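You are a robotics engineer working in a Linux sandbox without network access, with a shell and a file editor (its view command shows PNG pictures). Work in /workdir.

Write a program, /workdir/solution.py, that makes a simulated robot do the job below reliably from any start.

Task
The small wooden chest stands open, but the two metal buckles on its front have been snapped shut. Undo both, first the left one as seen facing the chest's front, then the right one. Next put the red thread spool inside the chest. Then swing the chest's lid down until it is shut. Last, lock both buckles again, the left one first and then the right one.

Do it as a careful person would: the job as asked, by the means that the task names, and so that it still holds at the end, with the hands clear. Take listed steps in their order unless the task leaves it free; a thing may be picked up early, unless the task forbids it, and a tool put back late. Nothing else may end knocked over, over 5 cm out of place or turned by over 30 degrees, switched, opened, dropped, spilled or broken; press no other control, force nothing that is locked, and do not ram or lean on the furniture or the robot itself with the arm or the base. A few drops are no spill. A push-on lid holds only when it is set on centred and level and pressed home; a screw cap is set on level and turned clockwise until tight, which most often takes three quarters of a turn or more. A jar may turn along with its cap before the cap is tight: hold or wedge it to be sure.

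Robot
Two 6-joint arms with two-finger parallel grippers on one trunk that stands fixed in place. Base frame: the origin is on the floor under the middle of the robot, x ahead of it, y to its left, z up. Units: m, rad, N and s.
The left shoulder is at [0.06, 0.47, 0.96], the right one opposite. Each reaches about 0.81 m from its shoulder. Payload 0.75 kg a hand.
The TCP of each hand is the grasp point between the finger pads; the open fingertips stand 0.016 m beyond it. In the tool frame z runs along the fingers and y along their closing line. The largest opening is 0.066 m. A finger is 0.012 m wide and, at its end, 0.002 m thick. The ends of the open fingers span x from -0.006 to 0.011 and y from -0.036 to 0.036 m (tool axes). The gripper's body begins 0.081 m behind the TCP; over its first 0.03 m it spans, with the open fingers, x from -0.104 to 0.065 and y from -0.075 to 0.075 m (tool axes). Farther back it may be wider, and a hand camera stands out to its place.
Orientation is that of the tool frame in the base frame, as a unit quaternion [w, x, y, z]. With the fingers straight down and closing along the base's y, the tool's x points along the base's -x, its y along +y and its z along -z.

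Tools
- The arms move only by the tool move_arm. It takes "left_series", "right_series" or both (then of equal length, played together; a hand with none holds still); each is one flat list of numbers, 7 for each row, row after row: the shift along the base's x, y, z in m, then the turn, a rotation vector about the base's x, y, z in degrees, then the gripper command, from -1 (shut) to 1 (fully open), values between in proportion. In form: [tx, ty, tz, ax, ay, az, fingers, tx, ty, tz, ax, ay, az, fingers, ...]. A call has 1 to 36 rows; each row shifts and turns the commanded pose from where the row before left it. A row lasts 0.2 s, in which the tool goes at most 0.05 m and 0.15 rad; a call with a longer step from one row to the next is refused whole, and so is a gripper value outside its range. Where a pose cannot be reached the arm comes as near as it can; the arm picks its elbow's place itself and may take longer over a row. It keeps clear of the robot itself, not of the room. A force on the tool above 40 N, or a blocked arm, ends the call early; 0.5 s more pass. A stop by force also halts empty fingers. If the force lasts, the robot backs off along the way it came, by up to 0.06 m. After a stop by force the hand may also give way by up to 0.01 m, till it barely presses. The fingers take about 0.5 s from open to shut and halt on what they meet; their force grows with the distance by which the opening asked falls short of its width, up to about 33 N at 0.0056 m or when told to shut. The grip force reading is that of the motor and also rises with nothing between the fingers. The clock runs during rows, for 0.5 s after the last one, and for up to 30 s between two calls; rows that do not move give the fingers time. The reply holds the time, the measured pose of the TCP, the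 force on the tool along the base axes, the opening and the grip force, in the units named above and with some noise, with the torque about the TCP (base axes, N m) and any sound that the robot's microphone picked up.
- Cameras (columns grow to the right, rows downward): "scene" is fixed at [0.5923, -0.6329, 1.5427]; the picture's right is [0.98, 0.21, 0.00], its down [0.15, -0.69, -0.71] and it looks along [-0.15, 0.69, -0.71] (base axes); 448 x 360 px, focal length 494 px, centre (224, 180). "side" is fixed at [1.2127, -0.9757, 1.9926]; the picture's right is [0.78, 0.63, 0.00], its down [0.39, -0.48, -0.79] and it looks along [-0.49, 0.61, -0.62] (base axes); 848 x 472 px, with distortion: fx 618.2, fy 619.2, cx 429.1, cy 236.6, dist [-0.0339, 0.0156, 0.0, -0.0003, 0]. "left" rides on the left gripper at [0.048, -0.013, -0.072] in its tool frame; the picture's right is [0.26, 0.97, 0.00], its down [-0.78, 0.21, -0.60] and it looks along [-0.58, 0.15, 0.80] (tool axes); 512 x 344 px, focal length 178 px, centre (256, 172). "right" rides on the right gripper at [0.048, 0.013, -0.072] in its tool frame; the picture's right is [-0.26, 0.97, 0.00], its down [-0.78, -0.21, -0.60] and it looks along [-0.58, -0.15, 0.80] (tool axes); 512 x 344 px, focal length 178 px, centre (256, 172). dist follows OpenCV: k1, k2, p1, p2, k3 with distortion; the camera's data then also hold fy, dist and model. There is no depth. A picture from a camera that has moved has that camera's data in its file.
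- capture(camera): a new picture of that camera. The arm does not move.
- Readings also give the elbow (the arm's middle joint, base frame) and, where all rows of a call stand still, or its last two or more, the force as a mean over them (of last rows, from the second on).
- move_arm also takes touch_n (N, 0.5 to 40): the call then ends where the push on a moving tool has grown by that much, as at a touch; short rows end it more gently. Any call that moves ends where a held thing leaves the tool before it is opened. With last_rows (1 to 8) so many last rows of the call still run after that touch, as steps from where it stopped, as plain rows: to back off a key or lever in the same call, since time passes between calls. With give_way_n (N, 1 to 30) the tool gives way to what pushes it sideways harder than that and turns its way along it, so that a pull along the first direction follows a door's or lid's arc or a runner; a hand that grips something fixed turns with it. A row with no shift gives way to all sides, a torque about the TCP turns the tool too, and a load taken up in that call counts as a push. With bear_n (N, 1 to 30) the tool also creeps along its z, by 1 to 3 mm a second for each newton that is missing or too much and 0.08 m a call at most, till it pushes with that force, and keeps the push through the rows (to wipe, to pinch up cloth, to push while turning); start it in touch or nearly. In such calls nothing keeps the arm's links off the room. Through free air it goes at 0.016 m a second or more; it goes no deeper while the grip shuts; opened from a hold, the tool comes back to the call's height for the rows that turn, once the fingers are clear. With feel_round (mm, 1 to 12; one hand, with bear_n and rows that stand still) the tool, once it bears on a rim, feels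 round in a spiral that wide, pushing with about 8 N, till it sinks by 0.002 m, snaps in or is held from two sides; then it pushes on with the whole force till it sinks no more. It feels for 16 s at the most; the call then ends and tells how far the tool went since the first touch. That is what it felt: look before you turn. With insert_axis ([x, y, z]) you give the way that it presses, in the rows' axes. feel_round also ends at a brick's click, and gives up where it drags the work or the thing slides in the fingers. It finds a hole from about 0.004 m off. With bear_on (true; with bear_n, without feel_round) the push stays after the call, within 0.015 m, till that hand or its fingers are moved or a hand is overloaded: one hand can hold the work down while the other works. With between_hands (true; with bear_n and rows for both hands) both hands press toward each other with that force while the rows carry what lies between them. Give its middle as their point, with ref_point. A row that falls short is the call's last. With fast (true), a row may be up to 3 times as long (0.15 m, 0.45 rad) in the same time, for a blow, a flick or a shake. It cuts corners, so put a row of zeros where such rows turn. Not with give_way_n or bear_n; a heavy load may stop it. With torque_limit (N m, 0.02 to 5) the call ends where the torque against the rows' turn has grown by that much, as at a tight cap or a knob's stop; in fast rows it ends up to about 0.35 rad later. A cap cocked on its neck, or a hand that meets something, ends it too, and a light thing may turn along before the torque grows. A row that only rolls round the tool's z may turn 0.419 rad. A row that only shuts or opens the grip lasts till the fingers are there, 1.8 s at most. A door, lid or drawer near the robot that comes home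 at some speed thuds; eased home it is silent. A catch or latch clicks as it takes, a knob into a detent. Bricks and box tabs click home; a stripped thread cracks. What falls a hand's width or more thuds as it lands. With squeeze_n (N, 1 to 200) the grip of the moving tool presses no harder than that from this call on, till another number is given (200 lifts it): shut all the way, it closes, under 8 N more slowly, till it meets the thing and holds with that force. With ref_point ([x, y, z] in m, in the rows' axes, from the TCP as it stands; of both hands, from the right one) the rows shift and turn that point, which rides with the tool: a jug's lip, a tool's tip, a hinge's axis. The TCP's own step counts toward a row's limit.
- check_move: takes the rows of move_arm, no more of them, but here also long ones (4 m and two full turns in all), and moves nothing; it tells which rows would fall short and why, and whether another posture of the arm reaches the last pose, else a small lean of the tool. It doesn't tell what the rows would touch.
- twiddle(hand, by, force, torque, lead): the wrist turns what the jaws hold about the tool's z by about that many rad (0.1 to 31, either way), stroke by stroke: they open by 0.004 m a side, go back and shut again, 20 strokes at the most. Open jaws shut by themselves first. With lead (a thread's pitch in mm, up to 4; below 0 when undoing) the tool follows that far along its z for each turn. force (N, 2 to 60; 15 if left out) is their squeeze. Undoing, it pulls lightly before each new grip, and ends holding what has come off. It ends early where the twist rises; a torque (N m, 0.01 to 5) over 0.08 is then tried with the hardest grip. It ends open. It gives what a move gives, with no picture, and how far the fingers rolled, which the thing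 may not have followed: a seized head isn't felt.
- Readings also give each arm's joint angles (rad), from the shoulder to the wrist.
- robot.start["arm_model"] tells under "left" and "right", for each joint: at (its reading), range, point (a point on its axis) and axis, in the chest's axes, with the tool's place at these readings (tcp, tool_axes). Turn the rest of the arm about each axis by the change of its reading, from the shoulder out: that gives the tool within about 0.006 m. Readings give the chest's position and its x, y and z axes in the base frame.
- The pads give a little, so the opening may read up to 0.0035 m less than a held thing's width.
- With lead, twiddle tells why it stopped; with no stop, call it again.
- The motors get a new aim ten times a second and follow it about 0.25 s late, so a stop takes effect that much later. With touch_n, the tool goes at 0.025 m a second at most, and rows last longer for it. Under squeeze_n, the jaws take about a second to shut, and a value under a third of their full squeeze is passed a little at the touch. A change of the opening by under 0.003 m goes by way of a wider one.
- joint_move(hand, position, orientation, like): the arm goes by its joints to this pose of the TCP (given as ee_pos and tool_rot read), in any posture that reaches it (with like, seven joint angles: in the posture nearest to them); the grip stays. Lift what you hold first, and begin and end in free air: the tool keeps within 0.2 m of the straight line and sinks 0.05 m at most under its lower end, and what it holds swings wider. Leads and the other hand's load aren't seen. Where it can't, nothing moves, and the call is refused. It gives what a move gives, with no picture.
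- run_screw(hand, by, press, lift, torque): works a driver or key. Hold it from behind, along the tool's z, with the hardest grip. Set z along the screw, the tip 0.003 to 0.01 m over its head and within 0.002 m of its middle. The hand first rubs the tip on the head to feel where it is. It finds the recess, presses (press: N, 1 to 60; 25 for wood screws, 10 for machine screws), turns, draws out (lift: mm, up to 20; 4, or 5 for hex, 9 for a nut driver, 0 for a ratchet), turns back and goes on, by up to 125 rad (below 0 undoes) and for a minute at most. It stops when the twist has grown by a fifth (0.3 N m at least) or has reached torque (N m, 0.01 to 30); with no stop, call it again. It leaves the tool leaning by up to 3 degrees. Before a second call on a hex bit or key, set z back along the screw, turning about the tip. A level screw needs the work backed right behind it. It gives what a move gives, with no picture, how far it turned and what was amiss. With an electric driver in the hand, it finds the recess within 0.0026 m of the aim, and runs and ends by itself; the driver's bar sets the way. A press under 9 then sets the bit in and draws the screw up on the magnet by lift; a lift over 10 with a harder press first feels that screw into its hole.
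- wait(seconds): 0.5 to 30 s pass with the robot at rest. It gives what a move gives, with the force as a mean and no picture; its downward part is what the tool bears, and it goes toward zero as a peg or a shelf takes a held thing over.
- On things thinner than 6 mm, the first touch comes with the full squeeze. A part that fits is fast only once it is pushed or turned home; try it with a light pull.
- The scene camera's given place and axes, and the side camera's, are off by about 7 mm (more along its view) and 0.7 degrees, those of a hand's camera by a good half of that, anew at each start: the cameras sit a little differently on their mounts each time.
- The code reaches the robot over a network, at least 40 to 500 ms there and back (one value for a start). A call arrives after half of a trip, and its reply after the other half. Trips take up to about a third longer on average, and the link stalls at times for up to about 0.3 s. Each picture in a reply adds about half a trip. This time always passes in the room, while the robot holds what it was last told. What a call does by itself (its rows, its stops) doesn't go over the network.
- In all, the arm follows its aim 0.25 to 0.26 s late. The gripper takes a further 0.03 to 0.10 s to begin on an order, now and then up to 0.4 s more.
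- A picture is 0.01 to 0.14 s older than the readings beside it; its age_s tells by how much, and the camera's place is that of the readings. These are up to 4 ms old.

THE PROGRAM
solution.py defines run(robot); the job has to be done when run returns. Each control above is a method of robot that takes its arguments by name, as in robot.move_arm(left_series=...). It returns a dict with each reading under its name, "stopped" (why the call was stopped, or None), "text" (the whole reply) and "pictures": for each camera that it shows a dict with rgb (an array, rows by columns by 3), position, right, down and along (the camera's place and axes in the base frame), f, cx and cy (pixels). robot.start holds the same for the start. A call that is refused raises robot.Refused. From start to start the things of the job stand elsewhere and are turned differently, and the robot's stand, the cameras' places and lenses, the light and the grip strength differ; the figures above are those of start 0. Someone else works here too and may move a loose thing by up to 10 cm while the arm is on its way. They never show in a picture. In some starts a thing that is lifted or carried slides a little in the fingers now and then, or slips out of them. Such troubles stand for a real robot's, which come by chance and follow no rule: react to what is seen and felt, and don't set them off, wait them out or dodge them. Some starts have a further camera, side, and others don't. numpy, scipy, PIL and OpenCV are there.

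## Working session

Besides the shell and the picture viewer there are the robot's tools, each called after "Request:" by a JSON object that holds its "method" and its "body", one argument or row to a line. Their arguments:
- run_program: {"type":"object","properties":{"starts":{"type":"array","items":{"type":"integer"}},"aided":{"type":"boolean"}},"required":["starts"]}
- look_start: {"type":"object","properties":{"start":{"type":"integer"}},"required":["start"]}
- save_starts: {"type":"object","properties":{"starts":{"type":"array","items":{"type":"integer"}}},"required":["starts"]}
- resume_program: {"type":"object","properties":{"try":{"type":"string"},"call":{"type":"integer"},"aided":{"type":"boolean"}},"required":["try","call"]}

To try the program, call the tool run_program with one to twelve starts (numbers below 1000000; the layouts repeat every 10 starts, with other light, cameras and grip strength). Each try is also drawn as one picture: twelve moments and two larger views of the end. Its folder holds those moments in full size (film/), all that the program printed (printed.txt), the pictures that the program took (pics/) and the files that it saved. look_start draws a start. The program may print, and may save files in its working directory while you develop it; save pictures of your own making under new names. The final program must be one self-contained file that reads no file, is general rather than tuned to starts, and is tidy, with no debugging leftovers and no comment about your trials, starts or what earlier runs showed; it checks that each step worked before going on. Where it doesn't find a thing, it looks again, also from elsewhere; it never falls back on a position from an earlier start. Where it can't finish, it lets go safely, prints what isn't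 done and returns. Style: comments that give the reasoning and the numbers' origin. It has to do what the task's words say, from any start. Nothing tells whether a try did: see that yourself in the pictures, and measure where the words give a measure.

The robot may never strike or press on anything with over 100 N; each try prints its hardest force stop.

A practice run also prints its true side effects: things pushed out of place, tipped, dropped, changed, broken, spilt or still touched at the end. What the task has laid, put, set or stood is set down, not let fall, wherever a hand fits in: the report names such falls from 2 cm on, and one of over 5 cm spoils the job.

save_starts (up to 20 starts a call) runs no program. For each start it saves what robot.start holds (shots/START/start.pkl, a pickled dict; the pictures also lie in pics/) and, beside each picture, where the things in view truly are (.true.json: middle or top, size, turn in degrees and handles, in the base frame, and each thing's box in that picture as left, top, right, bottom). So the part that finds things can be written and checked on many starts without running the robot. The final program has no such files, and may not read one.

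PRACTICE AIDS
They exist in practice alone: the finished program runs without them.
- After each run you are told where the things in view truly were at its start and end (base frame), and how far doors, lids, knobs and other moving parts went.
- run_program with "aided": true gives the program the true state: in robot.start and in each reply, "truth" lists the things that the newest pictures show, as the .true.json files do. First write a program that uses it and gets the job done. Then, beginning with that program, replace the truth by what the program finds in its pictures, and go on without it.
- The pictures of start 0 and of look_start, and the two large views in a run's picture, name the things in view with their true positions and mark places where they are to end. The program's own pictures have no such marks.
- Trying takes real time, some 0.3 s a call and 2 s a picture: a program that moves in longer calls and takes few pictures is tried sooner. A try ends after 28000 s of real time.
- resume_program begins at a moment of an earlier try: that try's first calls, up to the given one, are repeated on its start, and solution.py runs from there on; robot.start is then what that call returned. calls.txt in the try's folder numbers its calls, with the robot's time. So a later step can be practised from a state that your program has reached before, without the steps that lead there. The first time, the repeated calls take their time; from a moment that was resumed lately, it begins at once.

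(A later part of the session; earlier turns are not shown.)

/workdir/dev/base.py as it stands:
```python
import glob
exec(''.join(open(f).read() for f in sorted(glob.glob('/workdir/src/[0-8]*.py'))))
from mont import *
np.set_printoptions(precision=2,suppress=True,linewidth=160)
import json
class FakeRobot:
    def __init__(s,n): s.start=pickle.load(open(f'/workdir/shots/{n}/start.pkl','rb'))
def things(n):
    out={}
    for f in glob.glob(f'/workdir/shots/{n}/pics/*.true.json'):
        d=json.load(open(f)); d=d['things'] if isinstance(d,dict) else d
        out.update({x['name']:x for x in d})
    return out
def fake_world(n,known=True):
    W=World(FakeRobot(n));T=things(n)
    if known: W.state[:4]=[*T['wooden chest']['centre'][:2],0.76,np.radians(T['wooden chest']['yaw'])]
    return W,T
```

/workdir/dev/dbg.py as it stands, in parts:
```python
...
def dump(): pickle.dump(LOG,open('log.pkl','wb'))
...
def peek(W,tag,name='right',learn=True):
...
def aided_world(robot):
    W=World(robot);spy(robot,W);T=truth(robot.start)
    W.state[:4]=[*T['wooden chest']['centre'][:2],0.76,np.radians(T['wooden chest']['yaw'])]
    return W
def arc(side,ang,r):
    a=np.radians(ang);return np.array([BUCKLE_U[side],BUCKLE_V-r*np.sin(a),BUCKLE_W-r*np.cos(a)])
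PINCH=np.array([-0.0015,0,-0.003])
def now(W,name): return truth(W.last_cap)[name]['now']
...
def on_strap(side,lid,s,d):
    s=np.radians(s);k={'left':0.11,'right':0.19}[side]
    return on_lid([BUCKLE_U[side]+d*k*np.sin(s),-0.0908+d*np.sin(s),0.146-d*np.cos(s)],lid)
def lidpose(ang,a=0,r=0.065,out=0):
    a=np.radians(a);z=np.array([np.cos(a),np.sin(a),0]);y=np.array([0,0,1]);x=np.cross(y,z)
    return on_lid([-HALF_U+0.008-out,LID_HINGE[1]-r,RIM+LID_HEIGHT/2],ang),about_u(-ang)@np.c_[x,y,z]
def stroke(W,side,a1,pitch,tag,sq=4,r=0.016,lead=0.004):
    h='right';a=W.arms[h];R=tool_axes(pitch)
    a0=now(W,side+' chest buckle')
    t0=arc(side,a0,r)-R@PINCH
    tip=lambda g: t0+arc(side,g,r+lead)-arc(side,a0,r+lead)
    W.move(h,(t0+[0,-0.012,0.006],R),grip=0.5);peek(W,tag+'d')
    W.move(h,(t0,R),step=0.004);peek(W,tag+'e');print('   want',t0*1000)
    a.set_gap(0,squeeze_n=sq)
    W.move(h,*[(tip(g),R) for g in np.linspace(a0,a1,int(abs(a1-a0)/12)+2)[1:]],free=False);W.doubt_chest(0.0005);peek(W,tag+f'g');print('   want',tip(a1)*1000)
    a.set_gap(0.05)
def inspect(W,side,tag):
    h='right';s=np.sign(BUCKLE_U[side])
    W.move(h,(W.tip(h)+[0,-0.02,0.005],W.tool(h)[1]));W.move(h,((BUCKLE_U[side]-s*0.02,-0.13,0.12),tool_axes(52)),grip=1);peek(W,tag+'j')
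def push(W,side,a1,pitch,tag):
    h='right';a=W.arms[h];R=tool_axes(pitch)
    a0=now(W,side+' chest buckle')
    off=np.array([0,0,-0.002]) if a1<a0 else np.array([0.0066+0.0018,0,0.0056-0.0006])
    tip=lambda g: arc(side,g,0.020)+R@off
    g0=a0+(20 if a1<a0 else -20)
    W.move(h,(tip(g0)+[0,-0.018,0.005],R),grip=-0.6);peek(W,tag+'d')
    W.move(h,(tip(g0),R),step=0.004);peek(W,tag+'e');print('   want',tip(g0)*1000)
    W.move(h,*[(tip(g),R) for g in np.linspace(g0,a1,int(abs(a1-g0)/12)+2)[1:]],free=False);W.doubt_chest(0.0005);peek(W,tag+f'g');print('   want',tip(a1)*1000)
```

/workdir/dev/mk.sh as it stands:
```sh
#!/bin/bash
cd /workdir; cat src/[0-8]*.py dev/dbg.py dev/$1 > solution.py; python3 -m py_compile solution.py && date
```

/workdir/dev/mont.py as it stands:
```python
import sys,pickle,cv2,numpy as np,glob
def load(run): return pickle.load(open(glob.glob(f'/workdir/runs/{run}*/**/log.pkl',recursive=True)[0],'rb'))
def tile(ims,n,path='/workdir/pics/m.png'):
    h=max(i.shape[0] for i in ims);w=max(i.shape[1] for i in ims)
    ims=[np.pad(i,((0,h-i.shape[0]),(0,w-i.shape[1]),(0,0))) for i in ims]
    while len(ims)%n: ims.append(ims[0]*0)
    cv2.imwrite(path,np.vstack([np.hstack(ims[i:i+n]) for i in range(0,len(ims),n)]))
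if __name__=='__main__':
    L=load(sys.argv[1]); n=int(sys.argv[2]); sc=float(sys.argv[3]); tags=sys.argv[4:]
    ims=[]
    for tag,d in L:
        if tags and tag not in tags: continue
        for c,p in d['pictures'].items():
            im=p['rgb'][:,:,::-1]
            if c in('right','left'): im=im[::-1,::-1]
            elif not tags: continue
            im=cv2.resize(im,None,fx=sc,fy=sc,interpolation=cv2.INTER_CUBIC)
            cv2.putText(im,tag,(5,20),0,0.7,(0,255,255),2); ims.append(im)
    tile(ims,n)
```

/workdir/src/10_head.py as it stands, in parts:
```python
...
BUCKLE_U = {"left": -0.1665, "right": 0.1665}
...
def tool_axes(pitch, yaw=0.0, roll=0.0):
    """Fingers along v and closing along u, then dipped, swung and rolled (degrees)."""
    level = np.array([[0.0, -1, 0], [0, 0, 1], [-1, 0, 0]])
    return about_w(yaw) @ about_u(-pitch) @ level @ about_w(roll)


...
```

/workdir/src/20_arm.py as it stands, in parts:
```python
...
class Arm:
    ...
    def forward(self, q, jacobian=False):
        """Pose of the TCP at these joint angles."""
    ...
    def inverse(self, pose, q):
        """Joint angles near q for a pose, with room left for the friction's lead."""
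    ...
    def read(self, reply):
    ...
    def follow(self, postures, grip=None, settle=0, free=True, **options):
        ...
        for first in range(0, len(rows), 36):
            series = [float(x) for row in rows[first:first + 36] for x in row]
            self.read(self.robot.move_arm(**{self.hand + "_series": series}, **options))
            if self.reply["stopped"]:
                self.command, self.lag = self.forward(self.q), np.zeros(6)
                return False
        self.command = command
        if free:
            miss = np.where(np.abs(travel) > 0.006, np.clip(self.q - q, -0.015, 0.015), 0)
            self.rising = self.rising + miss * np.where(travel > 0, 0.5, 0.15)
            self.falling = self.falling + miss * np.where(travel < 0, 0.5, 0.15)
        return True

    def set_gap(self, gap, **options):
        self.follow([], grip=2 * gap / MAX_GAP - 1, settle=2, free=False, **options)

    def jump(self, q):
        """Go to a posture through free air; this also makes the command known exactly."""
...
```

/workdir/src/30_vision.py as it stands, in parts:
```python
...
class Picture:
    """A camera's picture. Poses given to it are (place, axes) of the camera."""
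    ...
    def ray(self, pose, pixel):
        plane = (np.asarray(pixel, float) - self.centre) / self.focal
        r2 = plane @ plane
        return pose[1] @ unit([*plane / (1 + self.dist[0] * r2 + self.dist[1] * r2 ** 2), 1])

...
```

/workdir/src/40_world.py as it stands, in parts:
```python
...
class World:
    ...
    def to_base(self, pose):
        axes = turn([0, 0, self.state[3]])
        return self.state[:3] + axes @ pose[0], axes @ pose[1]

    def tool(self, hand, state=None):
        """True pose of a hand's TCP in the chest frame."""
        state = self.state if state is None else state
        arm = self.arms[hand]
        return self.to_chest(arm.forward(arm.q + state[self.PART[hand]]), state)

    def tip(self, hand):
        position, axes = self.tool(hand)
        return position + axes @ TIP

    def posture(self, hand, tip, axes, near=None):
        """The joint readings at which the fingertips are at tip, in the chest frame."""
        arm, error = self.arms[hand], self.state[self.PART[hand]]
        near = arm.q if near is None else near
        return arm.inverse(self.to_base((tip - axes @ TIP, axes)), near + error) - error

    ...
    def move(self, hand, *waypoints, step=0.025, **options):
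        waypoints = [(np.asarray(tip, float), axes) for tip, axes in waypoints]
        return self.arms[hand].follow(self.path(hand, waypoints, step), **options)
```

Request:
{"method": "run_program", "body": {
  "starts": [0],
  "aided": true
}}

```text
start 0: the program ran to its end; ended at 204 s after 157 calls; force stops 0; side effects: none; picture: runs/010_start0/film.png
truly, at the start (base frame, m): left chest buckle middle [0.382, 0.023, 0.842], turned to 170.0 degrees (shut 170.0, open 0.0); right chest buckle middle [0.617, -0.212, 0.842], turned to 170.0 degrees (shut 170.0, open 0.0); thread spool middle [0.439, -0.073, 0.781], turned -19.0 degrees; wooden chest middle [0.565, -0.029, 0.833], turned -45.0 degrees; chest lid middle [0.65, 0.056, 0.992], turned to 95.0 degrees (shut 0.0, open 95.0); sponge middle [0.46, 0.544, 1.029]; water jug middle [0.346, 0.714, 1.085], turned 155.0 degrees; top right pine drawer middle [0.525, 0.592, 0.872], slid to 0.0 (shut 0.0, open 0.3); left lid strap middle [0.52, 0.154, 1.039], turned to 88.0 degrees (shut 0.0, open -100.0); kettle switch middle [0.227, 0.881, 1.051], turned to 0.0 degrees (shut 0.0, open 14.0); left chest handle middle [0.391, 0.109, 0.845], turned to -0.2 degrees (shut -50.0, open 78.0); spray bottle trigger middle [0.582, 0.8, 1.238], turned to -0.0 degrees (shut 0.0, open 20.0)
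truly, at the end (base frame, m): left chest buckle middle [0.383, 0.028, 0.842], turned to 170.0 degrees (shut 170.0, open 0.0); right chest buckle middle [0.615, -0.211, 0.842], turned to 170.0 degrees (shut 170.0, open 0.0); thread spool middle [0.439, -0.073, 0.781], turned -19.0 degrees; wooden chest middle [0.566, -0.027, 0.833], turned -46.0 degrees; chest lid middle [0.574, -0.019, 0.955], turned to 16.0 degrees (shut 0.0, open 95.0); right lid strap middle [0.619, -0.209, 0.91], turned to 9.7 degrees (shut 0.0, open -100.0); right chest handle middle [0.69, -0.192, 0.829], turned to -50.0 degrees (shut -50.0, open 78.0); notions box lid middle [0.641, -0.103, 0.863], turned -46.0 degrees; left lid strap middle [0.389, 0.032, 0.91], turned to 12.7 degrees (shut 0.0, open -100.0); left chest handle middle [0.394, 0.114, 0.844], turned to -2.0 degrees (shut -50.0, open 78.0); notions box middle [0.549, -0.008, 0.793], turned -46.0 degrees; charm organiser right clip middle [0.823, 0.033, 0.788], turned to -0.0 degrees (shut 0.0, open 100.0); wooden typewriter shape middle [0.722, 0.15, 0.791], turned -23.0 degrees; filigree panel middle [0.769, 0.135, 0.785], turned -35.0 degrees; sponge middle [0.46, 0.544, 1.029]; flower brad card middle [0.94, -0.022, 0.764], turned -45.0 degrees
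truly, parts that move: left chest buckle turns from 170 (shut) to 0 (open) degrees: 170 at the start, -0 to 170 on the way, 170 at the end; right chest buckle turns from 170 (shut) to 0 (open) degrees: 170 at the start, 1.1 to 170 on the way, 170 at the end; chest lid turns from 0 (shut) to 95 (open) degrees: 95 at the start, 15.9 to 95 on the way, 16 at the end; top right pine drawer slides from 0 (shut) to 300 (open) mm: 0 at the start, 0 to 0 on the way, 0 at the end; left lid strap turns from 0 (shut) to -100 (open) degrees: 88 at the start, -10.2 to 88.6 on the way, 12.7 at the end; kettle switch turns from 0 (shut) to 14 (open) degrees: 0 at the start, 0 to 0 on the way, 0 at the end; left chest handle turns from -50 (shut) to 78 (open) degrees: -0.2 at the start, -2 to -0.2 on the way, -2 at the end; spray bottle trigger turns from 0 (shut) to 20 (open) degrees: -0 at the start, -0 to -0 on the way, -0 at the end
.9 F [-15.6  -3.3   1.2] {'LB': 169.9, 'RB': 1.6, 'L': 16.0, 'RLS': 9.4, 'LLS': 12.7} [0.566, -0.027, 0.833]  
R3d t 168.8 found 0.74 tip [ 159.4 -104.3   50.2] d [-1.7  0.6 -1. ] gap 51.0 F [-14.9  -5.9   5.5] {'LB': 169.9, 'RB': 1.6, 'L': 16.0, 'RLS': 9.4, 'LLS': 12.7} [0.566, -0.027, 0.833]  
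R3e t 171.0 found 0.74 tip [162.5 -94.3  43.7] d [ 0.4 -0.5 -0.2] gap 49.1 F [-14.6  -5.9   6.2] {'LB': 169.9, 'RB': 1.1, 'L': 16.0, 'RLS': 9.4, 'LLS': 12.7} [0.566, -0.027, 0.833]  
   want [166.5 -92.3  46.8]
R3g t 175.3 found 0.72 tip [ 165.8 -109.4   52.3] d [ 0.6 -0.1  0.3] gap 37.6 F [ 16.3   4.1 -11.1] {'LB': 170.0, 'RB': 50.8, 'L': 16.0, 'RLS': 9.6, 'LLS': 12.7} [0.566, -0.027, 0.833]  
   want [ 166.5 -108.2   55.4]
R3j t 179.7 found 0.64 tip [ 145.8 -128.4  119.8] d [0.4 0.1 0.8] gap 65.8 F [-3.  -1.5 -8.8] {'LB': 170.0, 'RB': 51.4, 'L': 16.0, 'RLS': 9.6, 'LLS': 12.7} [0.566, -0.027, 0.833]  
R4d t 181.6 found 0.73 tip [ 164.6 -116.8   59. ] d [-0.   0.2 -0.4] gap 51.1 F [4.1 1.5 3.7] {'LB': 170.0, 'RB': 51.4, 'L': 16.0, 'RLS': 9.6, 'LLS': 12.7} [0.566, -0.027, 0.833]  
R4e t 183.8 found 0.71 tip [ 163.2 -107.    48.6] d [-0.2 -0.3 -0.1] gap 50.3 F [-14.4  -5.4   5.9] {'LB': 170.0, 'RB': 51.4, 'L': 16.0, 'RLS': 9.6, 'LLS': 12.7} [0.566, -0.027, 0.833]  
   want [ 166.5 -104.4   52.9]
R4g t 188.8 found 0.63 tip [ 165.5 -106.6   71.3] d [0.3 0.7 0.2] gap 37.6 F [-1.5 -0.2 -9.5] {'LB': 170.0, 'RB': 115.9, 'L': 16.0, 'RLS': 9.7, 'LLS': 12.7} [0.566, -0.027, 0.833]  
   want [ 166.5 -106.9   73.8]
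R4j t 192.7 found 0.64 tip [ 146.2 -128.8  121.2] d [ 0.6 -0.4 -0.1] gap 65.7 F [-3.6 -0.4 -8.9] {'LB': 170.0, 'RB': 117.6, 'L': 16.0, 'RLS': 9.7, 'LLS': 12.7} [0.566, -0.027, 0.833]  
R5d t 194.9 found 0.74 tip [ 166.5 -135.5   62.7] d [ 0.2 -0.2  0.5] gap 47.9 F [3.8 0.9 5.1] {'LB': 170.0, 'RB': 117.6, 'L': 16.0, 'RLS': 9.7, 'LLS': 12.7} [0.566, -0.027, 0.833]  
R5e t 197.7 found 0.74 tip [ 165.1 -117.4   56.3] d [ 0.1 -0.3 -0.6] gap 12.1 F [-15.2  -5.2   4.9] {'LB': 170.0, 'RB': 117.6, 'L': 16.0, 'RLS': 9.7, 'LLS': 12.7} [0.566, -0.027, 0.833]  
   want [ 166.5 -115.1   59.1]
R5g t 200.5 found 0.69 tip [165.6 -99.4  74.8] d [-0.7  0.3  0.2] gap 12.9 F [-21.2  -7.5   4.8] {'LB': 170.0, 'RB': 170.0, 'L': 16.0, 'RLS': 9.7, 'LLS': 12.7} [0.566, -0.027, 0.833]  
   want [166.5 -98.   76.3]
R5j t 203.8 found 0.65 tip [ 146.9 -127.8  122.7] d [0.3 0.5 0.4] gap 66.3 F [-2.7 -0.5 -9.9] {'LB': 170.0, 'RB': 170.0, 'L': 16.0, 'RLS': 9.7, 'LLS': 12.7} [0.566, -0.027, 0.833]
```

```bash
cd /workdir; cat runs/010*/printed.txt | sed "s/'//g; s/ found / /; s/ d \[[^]]*\]//" | cut -c1-190 | head -105; cd dev; python3 mont.py 010 3 1.0 s2 s4 t2 u2 u3 u4 u5 u7j u8
```

```text
a t 2.1 0.85 tip [ -54.9 -180.6  258.4] gap 65.9 F [12.8 14.5  4.3] {LB: 170.0, RB: 170.0, L: 95.0, LLS: 88.0, RLS: 88.0} [0.565, -0.029, 0.833]  
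Lb t 4.9 0.75 tip [-168.5 -151.6  147. ] gap 65.9 F [0.4 0.3 5.8] {LB: 170.0, RB: 170.0, L: 95.0, LLS: 88.0} [0.565, -0.029, 0.833]  
L1d t 7.3 0.83 tip [-167.9 -104.8   85. ] gap 50.1 F [ -6.6 -12.8   5.2] {LB: 170.0, RB: 170.0, L: 95.0, LLS: 88.0} [0.565, -0.029, 0.833]  
L1e t 9.2 0.85 tip [-165.9  -95.    78.5] gap 50.1 F [ -8.3 -15.4   2.1] {LB: 170.0, RB: 170.0, L: 95.0, LLS: 88.0} [0.565, -0.029, 0.833]  
   want [-166.5  -94.9   78.5]
L1g t 14.5 0.86 tip [-166.7 -110.7   61.6] gap 37.6 F [2.8 3.9 4.6] {LB: 99.3, RB: 170.0, L: 95.0, LLS: 88.2} [0.565, -0.029, 0.833]  
   want [-166.5 -111.1   62.3]
L1j t 19.6 0.77 tip [-145.  -128.8  124.6] gap 66.0 F [-1.4 -3.2 -9.2] {LB: 98.6, RB: 170.0, L: 95.0, LLS: 88.2, RLS: 88.2} [0.565, -0.029, 0.833]  
L2d t 21.9 0.83 tip [-169.3 -132.5   78.2] gap 48.0 F [1.9 2.6 3.2] {LB: 98.6, RB: 170.0, L: 95.0, LLS: 88.2} [0.565, -0.029, 0.833]  
L2e t 24.5 0.77 tip [-165.9 -111.7   77.1] gap 12.1 F [ -7.2 -13.6   4. ] {LB: 98.6, RB: 170.0, L: 95.0, LLS: 88.2} [0.565, -0.029, 0.833]  
   want [-166.5 -111.9   77.1]
L2g t 27.8 0.74 tip [-166.4  -94.9   47.6] gap 13.1 F [-10.4 -18.5   7.3] {LB: -0.0, RB: 170.0, L: 95.0, LLS: 88.3} [0.565, -0.029, 0.833]  
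   want [-166.5  -94.3   47.5]
L2j t 31.4 0.78 tip [-146.3 -129.7  123.9] gap 65.9 F [-1.2 -1.5 -9. ] {LB: 0.7, RB: 170.0, L: 95.0, LLS: 88.3, RLS: 88.3} [0.566, -0.028, 0.833]  
Rb t 35.5 0.84 tip [ 167.4 -150.9  150. ] gap 65.9 F [-17.9  -4.   -1.6] {LB: 0.7, RB: 170.0, L: 95.0, RLS: 88.3, LLS: 88.3} [0.566, -0.028, 0.833]  
R1d t 37.7 0.85 tip [ 166.4 -107.7   84.5] gap 51.1 F [-14.2  -5.1   4. ] {LB: 0.7, RB: 170.0, L: 95.0, RLS: 88.3} [0.566, -0.028, 0.833]  
R1e t 39.9 0.85 tip [166.6 -96.5  77.5] gap 49.8 F [-17.7  -6.8   2.2] {LB: 0.7, RB: 170.0, L: 95.0, RLS: 88.3} [0.566, -0.028, 0.833]  
   want [166.5 -94.9  78.5]
R1g t 44.6 0.87 tip [ 166.1 -112.7   61.9] gap 35.7 F [-2.1  0.   0. ] {LB: 0.7, RB: 113.4, L: 95.0, RLS: 88.5} [0.565, -0.028, 0.833] stopped in row 6 (right hand): the held thing left the 
   want [ 166.5 -111.1   62.3]
R1j t 48.9 0.81 tip [ 148.6 -123.1  131.5] gap 65.7 F [-3.1 -0.5 -9. ] {LB: 0.7, RB: 113.2, L: 95.0, RLS: 88.5, LLS: 88.5} [0.565, -0.028, 0.833]  
R2d t 51.3 0.83 tip [ 167.2 -124.7   96.6] gap 43.7 F [2.3 1.  3.4] {LB: 0.7, RB: 113.2, L: 95.0, RLS: 88.5, LLS: 88.5} [0.565, -0.028, 0.833]  
R2e t 53.9 0.83 tip [ 167.1 -108.    87.9] gap 13.4 F [-16.3  -5.1   3.9] {LB: 0.7, RB: 113.2, L: 95.0, RLS: 88.5} [0.565, -0.028, 0.833]  
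   want [ 166.5 -108.9   81.2]
R2g t 57.7 0.89 tip [167.7 -96.   49.7] gap 13.4 F [-21.5  -6.8   4.5] {LB: 0.7, RB: 3.0, L: 95.0, RLS: 88.6} [0.566, -0.028, 0.833]  
   want [166.5 -94.3  47.5]
R2j t 60.7 0.83 tip [ 148.5 -127.6  125. ] gap 66.2 F [-3.9 -0.7 -8.2] {LB: 0.7, RB: 1.6, L: 95.0, RLS: 88.6, LLS: 88.6} [0.566, -0.028, 0.833]  
w t 63.3 0.80 tip [ 100.6 -216.2  230. ] gap 66.2 F [13.7  4.5  0.3] {LB: 0.7, RB: 1.6, L: 95.0, RLS: 88.6, LLS: 88.6} [0.566, -0.028, 0.833]  
la t 65.9 0.80 tip [-303.3    6.   304.1] gap 65.7 F [-0.1 -0.8  7.1] {LB: 0.7, RB: 1.6, L: 95.0, LLS: 88.6, RLS: 88.6} [0.566, -0.028, 0.833]  
ld t 71.6 0.81 tip [-200.7  108.9  214.1] gap 65.7 F [-9.4  3.3  6.1] {LB: 0.7, RB: 1.6, L: 95.0, LLS: 88.6, RLS: 88.6} [0.566, -0.028, 0.833]  
le t 73.8 0.74 tip [-168.8  111.3  210.4] gap 65.7 F [-10.    6.9   4.3] {LB: 0.7, RB: 1.6, L: 95.0, LLS: 88.6} [0.566, -0.028, 0.833]  
l52 t 78.4 0.62 tip [-168.7   53.4  201. ] gap 40.4 F [ 1.8 -1.6  4.6] {LB: 0.7, RB: 1.6, L: 44.0, LLS: 46.8, RLS: 46.4} [0.565, -0.028, 0.833]  
  want [-169.    61.   208.4]
r52 t 63.3 0.82 tip [ 100.1 -217.3  229.6] gap 66.2 F [13.7  4.5  0.3] {LB: 0.7, RB: 1.6, L: 43.9, LLS: 46.8, RLS: 46.4} [0.565, -0.028, 0.833]  
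s1 t 82.3 0.66 tip [178.1 -67.5 230.9] gap 53.6 F [-19.4  -4.8  -1.3] {LB: 0.6, RB: 1.6, L: 43.1, RLS: 46.4, LLS: 46.8} [0.566, -0.028, 0.833]  
s2 t 85.3 0.62 tip [177.6 -25.6 203.6] gap 50.2 F [-20.1  -7.1   0. ] {LB: 0.6, RB: 1.6, L: 42.6, RLS: 46.4, LLS: 46.8} [0.566, -0.028, 0.833]  
s3 t 88.7 0.70 tip [174.2 -23.6 203.8] gap 26.6 F [-14.7  -4.7  -0.4] {LB: 0.6, RB: 1.6, L: 42.2, RLS: 48.2, LLS: 46.7} [0.566, -0.028, 0.833]  
s4 t 91.1 0.55 tip [164.9 -70.1 205.4] gap 23.9 F [ -3.1  -0.3 -10.9] {LB: 0.6, RB: 1.6, L: 40.5, RLS: 1.1, LLS: 46.5} [0.567, -0.027, 0.833]  
s5 t 91.1 0.54 tip [164.9 -70.1 205.4] gap 23.9 F [ -3.1  -0.3 -10.9] {LB: 0.6, RB: 1.6, L: 41.1, RLS: 0.8, LLS: 46.4} [0.567, -0.027, 0.833]  
t1 t 96.4 0.55 tip [-205.5   -4.4  195. ] gap 0.1 F [ 2.6 -1.1  4. ] {LB: 0.6, RB: 1.6, L: 41.4, RLS: 0.6, LLS: 46.4} [0.567, -0.027, 0.833]  
t2 t 98.8 0.53 tip [-156.9  -79.4  194.6] gap 0.1 F [-5.2  9.5  4.2] {LB: 0.6, RB: 1.6, L: 41.7, RLS: 0.3, LLS: 8.6} [0.567, -0.027, 0.833]  
t3 t 91.1 0.41 tip [164.9 -70.1 205.4] gap 23.9 F [ -3.1  -0.3 -10.9] {LB: 0.6, RB: 1.6, L: 41.8, RLS: 0.2, LLS: 8.6} [0.567, -0.027, 0.833]  
u1 t 101.7 0.50 tip [163.6 -86.7 162.5] gap 23.8 F [3.7 2.7 5.4] {LB: 0.6, RB: 1.6, L: 25.4, RLS: -4.8, LLS: -9.5} [0.567, -0.027, 0.833]  
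u2 t 98.8 0.60 tip [-155.8  -79.4  196.1] gap 0.1 F [-5.2  9.5  4.2] {LB: 0.6, RB: 1.6, L: 25.2, RLS: -4.8, LLS: -10.2} [0.567, -0.027, 0.833]  
u3 t 104.3 0.67 tip [-239.2  -76.6  196.2] gap 0.1 F [ 6.8 -8.5 -9.9] {LB: 0.6, RB: 1.6, L: 24.9, RLS: -5.0, LLS: 14.8} [0.567, -0.027, 0.833]  
u4 t 107.9 0.60 tip [163.2 -99.3  99.3] gap 20.9 F [4.9 3.5 9.9] {LB: 0.6, RB: 1.6, L: 15.9, RLS: -8.4, LLS: 12.8} [0.566, -0.028, 0.833]  
u5 t 104.3 0.76 tip [-239.   -75.9  196.5] gap 0.1 F [ 6.8 -8.5 -9.9] {LB: 0.6, RB: 1.6, L: 15.9, RLS: -8.4, LLS: 12.7} [0.566, -0.028, 0.833]  
u6 t 110.3 0.59 tip [ 161.9 -103.9   86.3] gap 49.9 F [1.4 2.2 2.5] {LB: 0.6, RB: 1.6, L: 16.0, RLS: 9.2, LLS: 12.7} [0.566, -0.028, 0.833]  
u7j t 113.2 0.62 tip [ 144.5 -129.7  118.8] gap 65.7 F [-2.2 -0.9 -8.4] {LB: 0.6, RB: 1.6, L: 16.0, RLS: 9.2, LLS: 12.7} [0.566, -0.028, 0.833]  
u8 t 117.5 0.63 tip [   2.2 -200.1  182.6] gap 65.7 F [13.7  8.3 -0.4] {LB: 0.6, RB: 1.6, L: 16.0, RLS: 9.2, LLS: 12.7} [0.566, -0.028, 0.833]  
Lbb t 120.5 0.77 tip [-162.6 -153.3  132.6] gap 65.7 F [ -5.4 -13.5   1.2] {LB: 0.6, RB: 1.6, L: 16.0, LLS: 12.7, RLS: 9.2} [0.566, -0.028, 0.833]  
L3d t 122.7 0.76 tip [-163.5 -108.8   54.8] gap 52.0 F [ -7.6 -10.1   7.6] {LB: 0.6, RB: 1.6, L: 16.0, LLS: 12.7, RLS: 9.2} [0.566, -0.028, 0.833]  
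L3e t 125.6 0.74 tip [-166.   -94.5   45.6] gap 49.3 F [-6.7 -9.9  7.9] {LB: 0.6, RB: 1.6, L: 16.0, LLS: 12.7, RLS: 9.2} [0.566, -0.028, 0.833]  
   want [-166.5  -92.1   46.8]
L3g t 131.1 0.83 tip [-167.9 -106.5   43.9] gap 27.3 F [-7.3 -9.6  5.5] {LB: 0.4, RB: 1.6, L: 16.0, LLS: 12.7, RLS: 9.2} [0.566, -0.028, 0.833] stopped in row 4 (right hand): the held thing 
   want [-166.5 -108.2   55.4]
L3j t 136.3 0.65 tip [-149.9 -127.9  117.1] gap 66.2 F [-2.3 -1.7 -8.6] {LB: 0.4, RB: 1.6, L: 16.0, LLS: 12.7, RLS: 9.2} [0.566, -0.028, 0.833]  
L4d t 138.5 0.83 tip [-168.7 -104.6   46.3] gap 51.0 F [ -6.4 -11.4   7.2] {LB: 0.4, RB: 1.6, L: 16.0, LLS: 12.7, RLS: 9.2} [0.566, -0.028, 0.833]  
L4e t 141.3 0.82 tip [-166.   -93.    42.9] gap 52.8 F [ -7.1 -12.7   6.3] {LB: 0.4, RB: 1.6, L: 16.0, LLS: 12.7, RLS: 9.2} [0.566, -0.028, 0.833]  
   want [-166.5  -92.    46.8]
L4g t 146.9 0.82 tip [-166.8 -110.3   71.6] gap 37.7 F [ 0.6 -2.5 -6.7] {LB: 117.8, RB: 1.6, L: 16.0, LLS: 12.7, RLS: 9.4} [0.566, -0.027, 0.833]  
   want [-166.5 -110.    75.3]
L4j t 151.2 0.66 tip [-148.  -129.2  119.4] gap 66.1 F [-1.5 -2.3 -7.9] {LB: 119.7, RB: 1.6, L: 16.0, LLS: 12.7, RLS: 9.4} [0.566, -0.027, 0.833]  
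L5d t 154.4 0.82 tip [-169.4 -137.4   61.6] gap 30.2 F [-0.6 -2.9  4.6] {LB: 119.7, RB: 1.6, L: 16.0, LLS: 12.7, RLS: 9.4} [0.566, -0.027, 0.833]  
L5e t 157.0 0.78 tip [-166.1 -116.3   57.2] gap 13.2 F [ -6.5 -11.9   5.4] {LB: 119.7, RB: 1.6, L: 16.0, LLS: 12.7, RLS: 9.4} [0.566, -0.027, 0.833]  
   want [-166.5 -115.    59.9]
L5g t 159.8 0.78 tip [-167.3  -99.1   74.2] gap 13.2 F [ -7.  -14.    4.4] {LB: 169.9, RB: 1.6, L: 16.0, LLS: 12.7, RLS: 9.4} [0.566, -0.027, 0.833]  
   want [-166.5  -98.    76.3]
L5j t 162.7 0.69 tip [-146.6 -131.2  121.6] gap 65.9 F [-1.4 -2.6 -9.8] {LB: 169.9, RB: 1.6, L: 16.0, LLS: 12.7, RLS: 9.4} [0.566, -0.027, 0.833]  
Rbb t 166.7 0.64 tip [ 163.5 -148.9  125.1] gap 65.9 F [-15.6  -3.3   1.2] {LB: 169.9, RB: 1.6, L: 16.0, RLS: 9.4, LLS: 12.7} [0.566, -0.027, 0.833]  
R3d t 168.8 0.74 tip [ 159.4 -104.3   50.2] gap 51.0 F [-14.9  -5.9   5.5] {LB: 169.9, RB: 1.6, L: 16.0, RLS: 9.4, LLS: 12.7} [0.566, -0.027, 0.833]  
R3e t 171.0 0.74 tip [162.5 -94.3  43.7] gap 49.1 F [-14.6  -5.9   6.2] {LB: 169.9, RB: 1.1, L: 16.0, RLS: 9.4, LLS: 12.7} [0.566, -0.027, 0.833]  
   want [166.5 -92.3  46.8]
R3g t 175.3 0.72 tip [ 165.8 -109.4   52.3] gap 37.6 F [ 16.3   4.1 -11.1] {LB: 170.0, RB: 50.8, L: 16.0, RLS: 9.6, LLS: 12.7} [0.566, -0.027, 0.833]  
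   want [ 166.5 -108.2   55.4]
R3j t 179.7 0.64 tip [ 145.8 -128.4  119.8] gap 65.8 F [-3.  -1.5 -8.8] {LB: 170.0, RB: 51.4, L: 16.0, RLS: 9.6, LLS: 12.7} [0.566, -0.027, 0.833]  
R4d t 181.6 0.73 tip [ 164.6 -116.8   59. ] gap 51.1 F [4.1 1.5 3.7] {LB: 170.0, RB: 51.4, L: 16.0, RLS: 9.6, LLS: 12.7} [0.566, -0.027, 0.833]  
R4e t 183.8 0.71 tip [ 163.2 -107.    48.6] gap 50.3 F [-14.4  -5.4   5.9] {LB: 170.0, RB: 51.4, L: 16.0, RLS: 9.6, LLS: 12.7} [0.566, -0.027, 0.833]  
   want [ 166.5 -104.4   52.9]
R4g t 188.8 0.63 tip [ 165.5 -106.6   71.3] gap 37.6 F [-1.5 -0.2 -9.5] {LB: 170.0, RB: 115.9, L: 16.0, RLS: 9.7, LLS: 12.7} [0.566, -0.027, 0.833]  
   want [ 166.5 -106.9   73.8]
R4j t 192.7 0.64 tip [ 146.2 -128.8  121.2] gap 65.7 F [-3.6 -0.4 -8.9] {LB: 170.0, RB: 117.6, L: 16.0, RLS: 9.7, LLS: 12.7} [0.566, -0.027, 0.833]  
R5d t 194.9 0.74 tip [ 166.5 -135.5   62.7] gap 47.9 F [3.8 0.9 5.1] {LB: 170.0, RB: 117.6, L: 16.0, RLS: 9.7, LLS: 12.7} [0.566, -0.027, 0.833]  
R5e t 197.7 0.74 tip [ 165.1 -117.4   56.3] gap 12.1 F [-15.2  -5.2   4.9] {LB: 170.0, RB: 117.6, L: 16.0, RLS: 9.7, LLS: 12.7} [0.566, -0.027, 0.833]  
   want [ 166.5 -115.1   59.1]
R5g t 200.5 0.69 tip [165.6 -99.4  74.8] gap 12.9 F [-21.2  -7.5   4.8] {LB: 170.0, RB: 170.0, L: 16.0, RLS: 9.7, LLS: 12.7} [0.566, -0.027, 0.833]  
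   want [166.5 -98.   76.3]
R5j t 203.8 0.65 tip [ 146.9 -127.8  122.7] gap 66.3 F [-2.7 -0.5 -9.9] {LB: 170.0, RB: 170.0, L: 16.0, RLS: 9.7, LLS: 12.7} [0.566, -0.027, 0.833]  
```

View /workdir/pics/m.png

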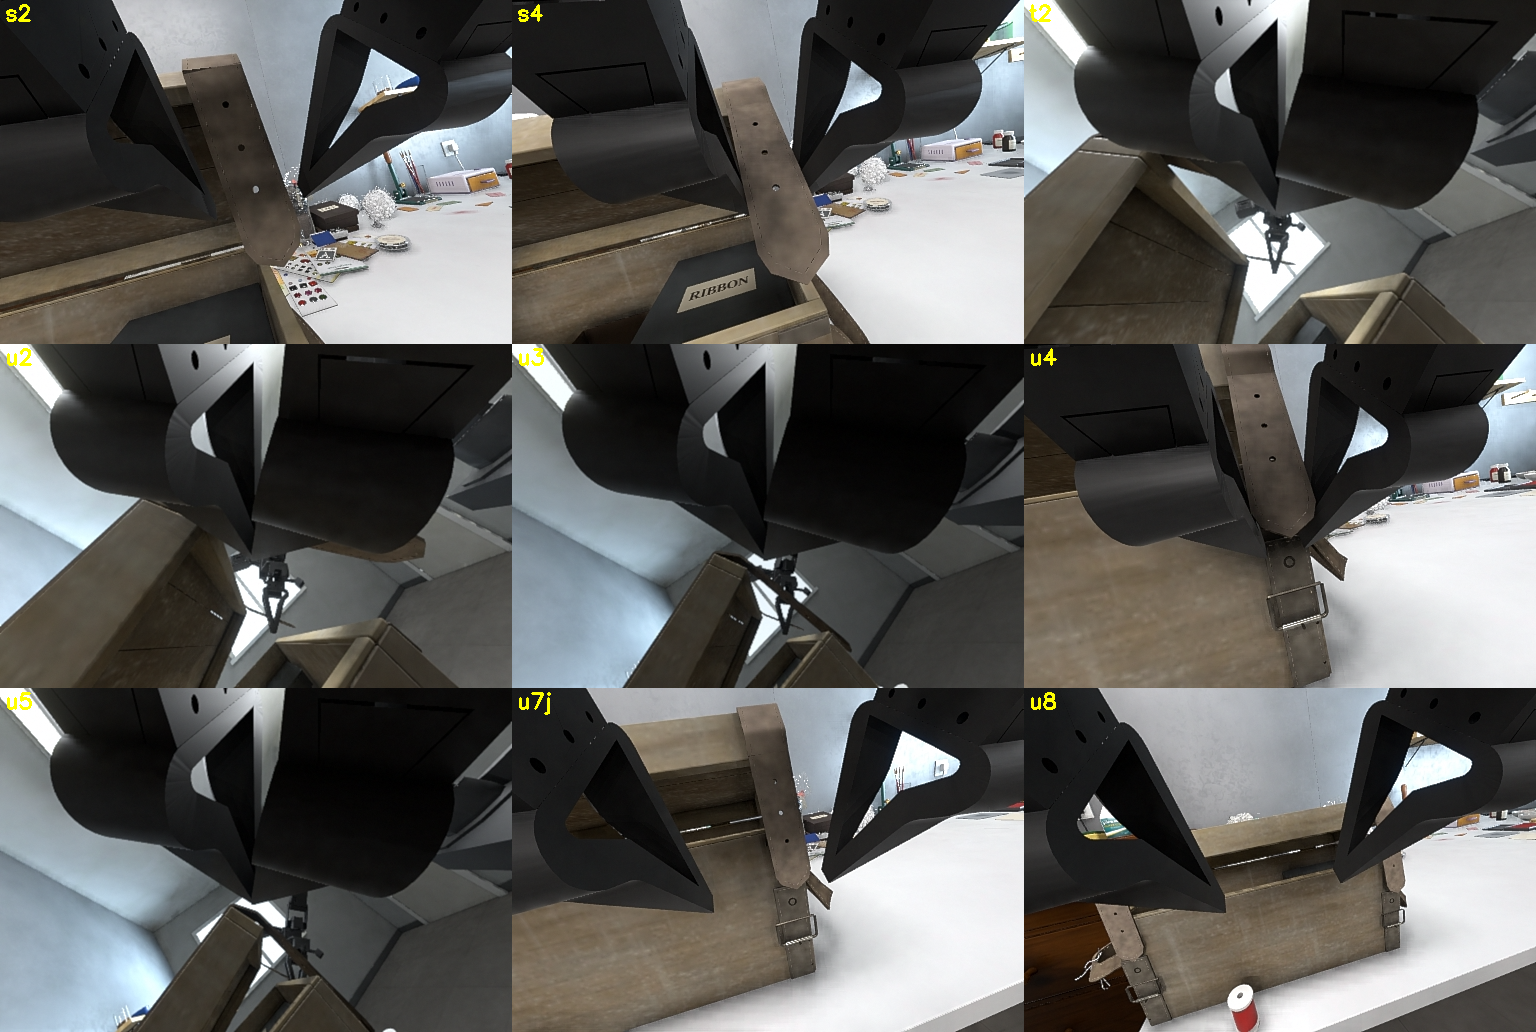

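```bash
cd /workdir/dev; cat > z8.py <<'E'
from base import *
W,T=fake_world(0)
P=Picture(W.robot.start['pictures']['side'])
for z in (0.82,0.835,0.85):
  print(z,[ (lambda r:(P.given[0]+r*(z-P.given[0][2])/r[2])[:2])(P.ray(P.given,px)) for px in [(100,297),(190,377),(479,163),(390,130)]])
print(W.arms['left'].points)
for n in (0,1,3,8):
    W,T=fake_world(n)
    for p,yaw in ((10,-90),(20,-90),(30,-90),(20,-100),(45,-90),(55,-90)):
        q=np.array([0.4,0.3,2.2,-0.4,-1.0,0.3]) if p<40 else np.array([0.4,0.3,1.8,0,0.5,0]);s=f'{n} {p} {yaw} '
        for t in ((-0.157,-0.005,0.195),(-0.157,-0.085,0.195),(-0.157,-0.108,0.15),(-0.157,-0.108,0.105),(-0.21,-0.108,0.11)):
            try:
                R=tool_axes(p,yaw);q=W.posture('left',np.array(t),R,near=q);s+=str(q[3:5])
            except Failed as e: s+=' no '
        print(s,W.to_base((t-R[:,2]*0.21,R))[0],W.to_base((t-R[:,2]*0.10+R[:,0]*0.065,R))[0])
E
python3 z8.py
```

```text
0.82 [array([-0.25, -0.59]), array([ 0.18, -0.6 ]), array([0.16, 0.63]), array([-0.26,  0.61])]
0.835 [array([-0.23, -0.6 ]), array([ 0.19, -0.6 ]), array([0.17, 0.61]), array([-0.24,  0.59])]
0.85 [array([-0.21, -0.6 ]), array([ 0.2 , -0.61]), array([0.18, 0.59]), array([-0.22,  0.57])]
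[[0.06 0.47 0.91]
 [0.06 0.47 0.96]
 [0.02 0.47 1.26]
 [0.21 0.47 1.33]
 [0.3  0.47 1.36]
 [0.3  0.47 1.25]]
0 10 -90 [ 0.   -0.71][ 0.35 -0.72][ 0.39 -0.84][ 0.36 -0.95][ 0.39 -1.06] [0.19 0.19 0.91] [0.26 0.12 0.82]
0 20 -90 [ 0.  -0.4][ 0.53 -0.43][ 0.52 -0.56][ 0.44 -0.67][ 0.46 -0.77] [0.2  0.18 0.94] [0.26 0.13 0.84]
0 30 -90 [ 0.02 -0.1 ][ 1.2 -0.2][ 0.9 -0.3][ 0.66 -0.4 ][ 0.63 -0.48] [0.21 0.17 0.97] [0.26 0.13 0.86]
0 20 -100 [-0.61 -0.46][-0.11 -0.39][ 0.03 -0.52][ 0.03 -0.65][ 0.07 -0.75] [0.23 0.2  0.94] [0.27 0.14 0.84]
0 45 -90 [-0.    0.35][-0.37  0.39][-0.62  0.31][-0.95  0.22][-1.31  0.21] [0.24 0.15 1.02] [0.26 0.13 0.89]
0 55 -90 [-0.    0.64][-0.17  0.67][-0.26  0.56][-0.32  0.44][-0.43  0.37] [0.25 0.13 1.04] [0.26 0.12 0.91]
1 10 -90 [-0.22 -0.71][ 0.13 -0.71][ 0.2  -0.84][ 0.19 -0.96][ 0.2  -1.07] [0.23 0.23 0.91] [0.3  0.16 0.82]
1 20 -90 [-0.34 -0.41][ 0.2  -0.41][ 0.27 -0.54][ 0.23 -0.67][ 0.24 -0.77] [0.24 0.22 0.94] [0.29 0.16 0.84]
1 30 -90 [-0.93 -0.15][ 0.65 -0.12][ 0.51 -0.25][ 0.35 -0.37][ 0.33 -0.46] [0.25 0.21 0.97] [0.29 0.16 0.86]
1 20 -100 [-0.87 -0.52][-0.44 -0.43][-0.23 -0.54][-0.19 -0.67][-0.16 -0.77] [0.26 0.24 0.94] [0.31 0.17 0.84]
1 45 -90 [0.25 0.37][-0.15  0.36][-0.39  0.24][-0.76  0.13][-1.36  0.11] [0.27 0.18 1.02] [0.29 0.16 0.89]
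1 55 -90 [0.11 0.65][-0.07  0.64][-0.14  0.52][-0.18  0.4 ][-0.25  0.32] [0.29 0.16 1.04] [0.3  0.16 0.91]
3 10 -90 [-0.23 -0.86][ 0.2  -0.86][ 0.28 -1.05][ 0.26 -1.21][ 0.31 -1.33] [0.16 0.29 0.91] [0.23 0.23 0.82]
3 20 -90 [-0.32 -0.53][ 0.27 -0.53][ 0.34 -0.72][ 0.29 -0.88][ 0.33 -0.98] [0.16 0.29 0.94] [0.22 0.23 0.84]
3 30 -90 [-0.64 -0.23][ 0.56 -0.22][ 0.5 -0.4][ 0.36 -0.56][ 0.41 -0.63] [0.18 0.28 0.97] [0.22 0.23 0.86]
3 20 -100 [-0.81 -0.63][-0.31 -0.53][-0.11 -0.7 ][-0.09 -0.88][-0.06 -0.97] [0.19 0.31 0.94] [0.24 0.24 0.84]
3 45 -90 [0.38 0.28][-0.33  0.27][-0.93  0.17][-1.96  0.15][-2.08  0.19] [0.2  0.25 1.02] [0.22 0.23 0.89]
3 55 -90 [0.15 0.54][-0.12  0.53][-0.27  0.4 ][-0.41  0.26][-0.55  0.23] [0.22 0.23 1.04] [0.23 0.23 0.91]
8 10 -90 [ 0.   -0.86][ 0.41 -0.88][ 0.46 -1.04][ 0.43 -1.18][ 0.51 -1.29] [0.12 0.26 0.91] [0.19 0.19 0.82]
8 20 -90 [ 0.   -0.52][ 0.56 -0.56][ 0.56 -0.73][ 0.48 -0.88][ 0.55 -0.97] [0.13 0.25 0.94] [0.19 0.2  0.84]
8 30 -90 [ 0.  -0.2][ 0.99 -0.3 ][ 0.8  -0.45][ 0.61 -0.57][ 0.67 -0.65] [0.14 0.24 0.97] [0.19 0.2  0.86]
8 20 -100 [-0.56 -0.57][ 0.   -0.51][ 0.13 -0.69][ 0.11 -0.86][ 0.17 -0.96] [0.16 0.28 0.94] [0.2  0.21 0.84]
8 45 -90 [-0.    0.25][-0.6   0.33][-1.06  0.26][-1.67  0.23][-1.76  0.28] [0.17 0.22 1.02] [0.19 0.2  0.89]
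8 55 -90 [-0.    0.52][-0.26  0.56][-0.41  0.44][-0.58  0.31][-0.73  0.3 ] [0.18 0.2  1.04] [0.19 0.19 0.91]
```

```bash
cd /workdir; python3 - <<'E'
import re
s=open('src/20_arm.py').read()
s=s.replace("np.abs(travel) > 0.006, np.clip","np.abs(travel) > 0.002, np.clip")
open('src/20_arm.py','w').write(s)
s=open('src/40_world.py').read().rstrip('\n')+'''

    def reach(self, hand, tip, axes, tolerance=0.0013, **options):
        """Move through free air to a pose, and make up for what the joints fall short."""
        for _ in range(4):
            if not self.move(hand, (tip, axes), **options):
                return False
            if np.linalg.norm(self.tip(hand) - tip) < tolerance:
                break
        return True


'''
open('src/40_world.py','w').write(s)
s=open('dev/dbg.py').read()
s=s.replace("W.move(h,(t0,R),step=0.004);peek(W,tag+'e');print('   want',t0*1000)","W.reach(h,t0,R,step=0.004);print('   at',W.tip(h)*1000,'want',t0*1000)")
s=s.replace("W.move(h,(tip(g0),R),step=0.004);peek(W,tag+'e');print('   want',tip(g0)*1000)","a.set_gap(0.013);W.reach(h,tip(g0),R,step=0.004);print('   at',W.tip(h)*1000,'want',tip(g0)*1000)")
s=s.replace("grip=-0.6);peek(W,tag+'d')","grip=-0.6,squeeze_n=200)")
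s=s.replace("t0=arc(side,a0,r)-R@PINCH","t0=arc(side,a0,r)-R@PINCH+[0,0.001,0]")
open('dev/dbg.py','w').write(s)
E
cat > dev/e9.py <<'E'
def run(robot):
  try:
    W=aided_world(robot);a=W.arms['right'];h='right'
    b=W.arms['left'];b.jump(b.inverse((np.array([0.28,0.45,1.17]),b.forward(b.q)[1]),b.q))
    a.jump(W.posture(h,np.array([-0.05,-0.18,0.27]),tool_axes(60)));peek(W,'a')
    for side in BUCKLE_U:
        S=side[0].upper()
        W.move(h,((BUCKLE_U[side],-0.15,0.15),tool_axes(55)));peek(W,S+'b')
        stroke(W,side,100,48,S+'1');inspect(W,side,S+'1')
        push(W,side,0 if S=='L' else 12,48,S+'2');inspect(W,side,S+'2')
    W.move(h,((0.10,-0.22,0.22),tool_axes(40)));peek(W,'w')
    h='left';b=W.arms[h]
    b.jump(W.posture(h,np.array([-0.30,0.0,0.30]),tool_axes(60,-90)));peek(W,'la',h)
    b.jump(W.posture(h,np.array([-0.26,0.04,0.24]),lidpose(95)[1],near=np.array([0.4,0.3,2.2,-0.4,-1.0,0.3])))
    W.move(h,lidpose(95,out=0.035));peek(W,'ld',h)
    W.move(h,lidpose(95,out=-0.004),step=0.01)
    b.set_gap(0.040)
    W.move(h,*[lidpose(x,out=-0.004) for x in np.linspace(95,52,9)[1:]],free=False);W.lid=None
    print('  at',W.tip(h)*1000,'want',lidpose(52,out=-0.004)[0]*1000);peek(W,f'r52','right');peek(W,f'c52','scene',False)
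    th=now(W,'chest lid');W.lid=th
    h='right';R=tool_axes(30);R2=tool_axes(42);d=0.06
    Q=lambda lid,s,R,deep=0.010:(on_strap('right',lid,s,d)+R[:,2]*deep,R)
    W.move(h,Q(th,th+5,R,-0.04),grip=0.5,squeeze_n=200);peek(W,'s1')
    W.move(h,Q(th,th+5,R),step=0.01)
    a.set_gap(0,squeeze_n=10);peek(W,'s3',h,False)
    s0=th+5
    W.move(h,*[Q(th,s0+(5-s0)*t,tool_axes(30+12*t)) for t in np.linspace(0,1,6)[1:]],free=False)
    h='left';b.set_gap(0.05);p,A=W.tip(h),W.tool(h)[1]
    W.move(h,(p-[0.035,0,0],A))
    A=tool_axes(15,-90)
    W.move(h,((-0.205,-0.005,0.185),A),grip=-1)
    W.move(h,((-0.160,-0.005,0.185),A),((-0.162,-0.080,0.185),A));peek(W,'t2',h,False);peek(W,'t3','scene',False)
    W.lid=None
    t0,s0=th,5
    for t1,s1,nxt,p in ((29,5,(-0.165,-0.104,0.155),20),(19,-3,(-0.166,-0.106,0.125),25),(9,-11,(-0.166,-0.106,0.11),28),(-1,-20,(-0.21,-0.106,0.125),28)):
        W.move('right',*[Q(t0+(t1-t0)*t,s0+(s1-s0)*t,R2) for t in np.linspace(0,1,4)[1:]],free=False);t0,s0=t1,s1;peek(W,f'u{t1}','right',False)
        W.move('left',(nxt,tool_axes(p,-90)));peek(W,f'v{t1}','left',False)
    W.lid=0;h='right'
    a.set_gap(0.05);peek(W,'u6');inspect(W,'right','u7')
    W.move('left',((-0.27,-0.080,0.27),tool_axes(20,-90)))
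    W.move(h,((0,-0.2,0.18),tool_axes(48)));peek(W,'u8')
    for side in BUCKLE_U:
        S=side[0].upper()
        W.move(h,((BUCKLE_U[side],-0.15,0.13),tool_axes(48)));peek(W,S+'bb')
        stroke(W,side,115,44,S+'4');inspect(W,side,S+'4')
        push(W,side,172,44,S+'5');inspect(W,side,S+'5')
  finally: dump()
E
dev/mk.sh e9.py
```

```text
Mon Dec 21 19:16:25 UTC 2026
```

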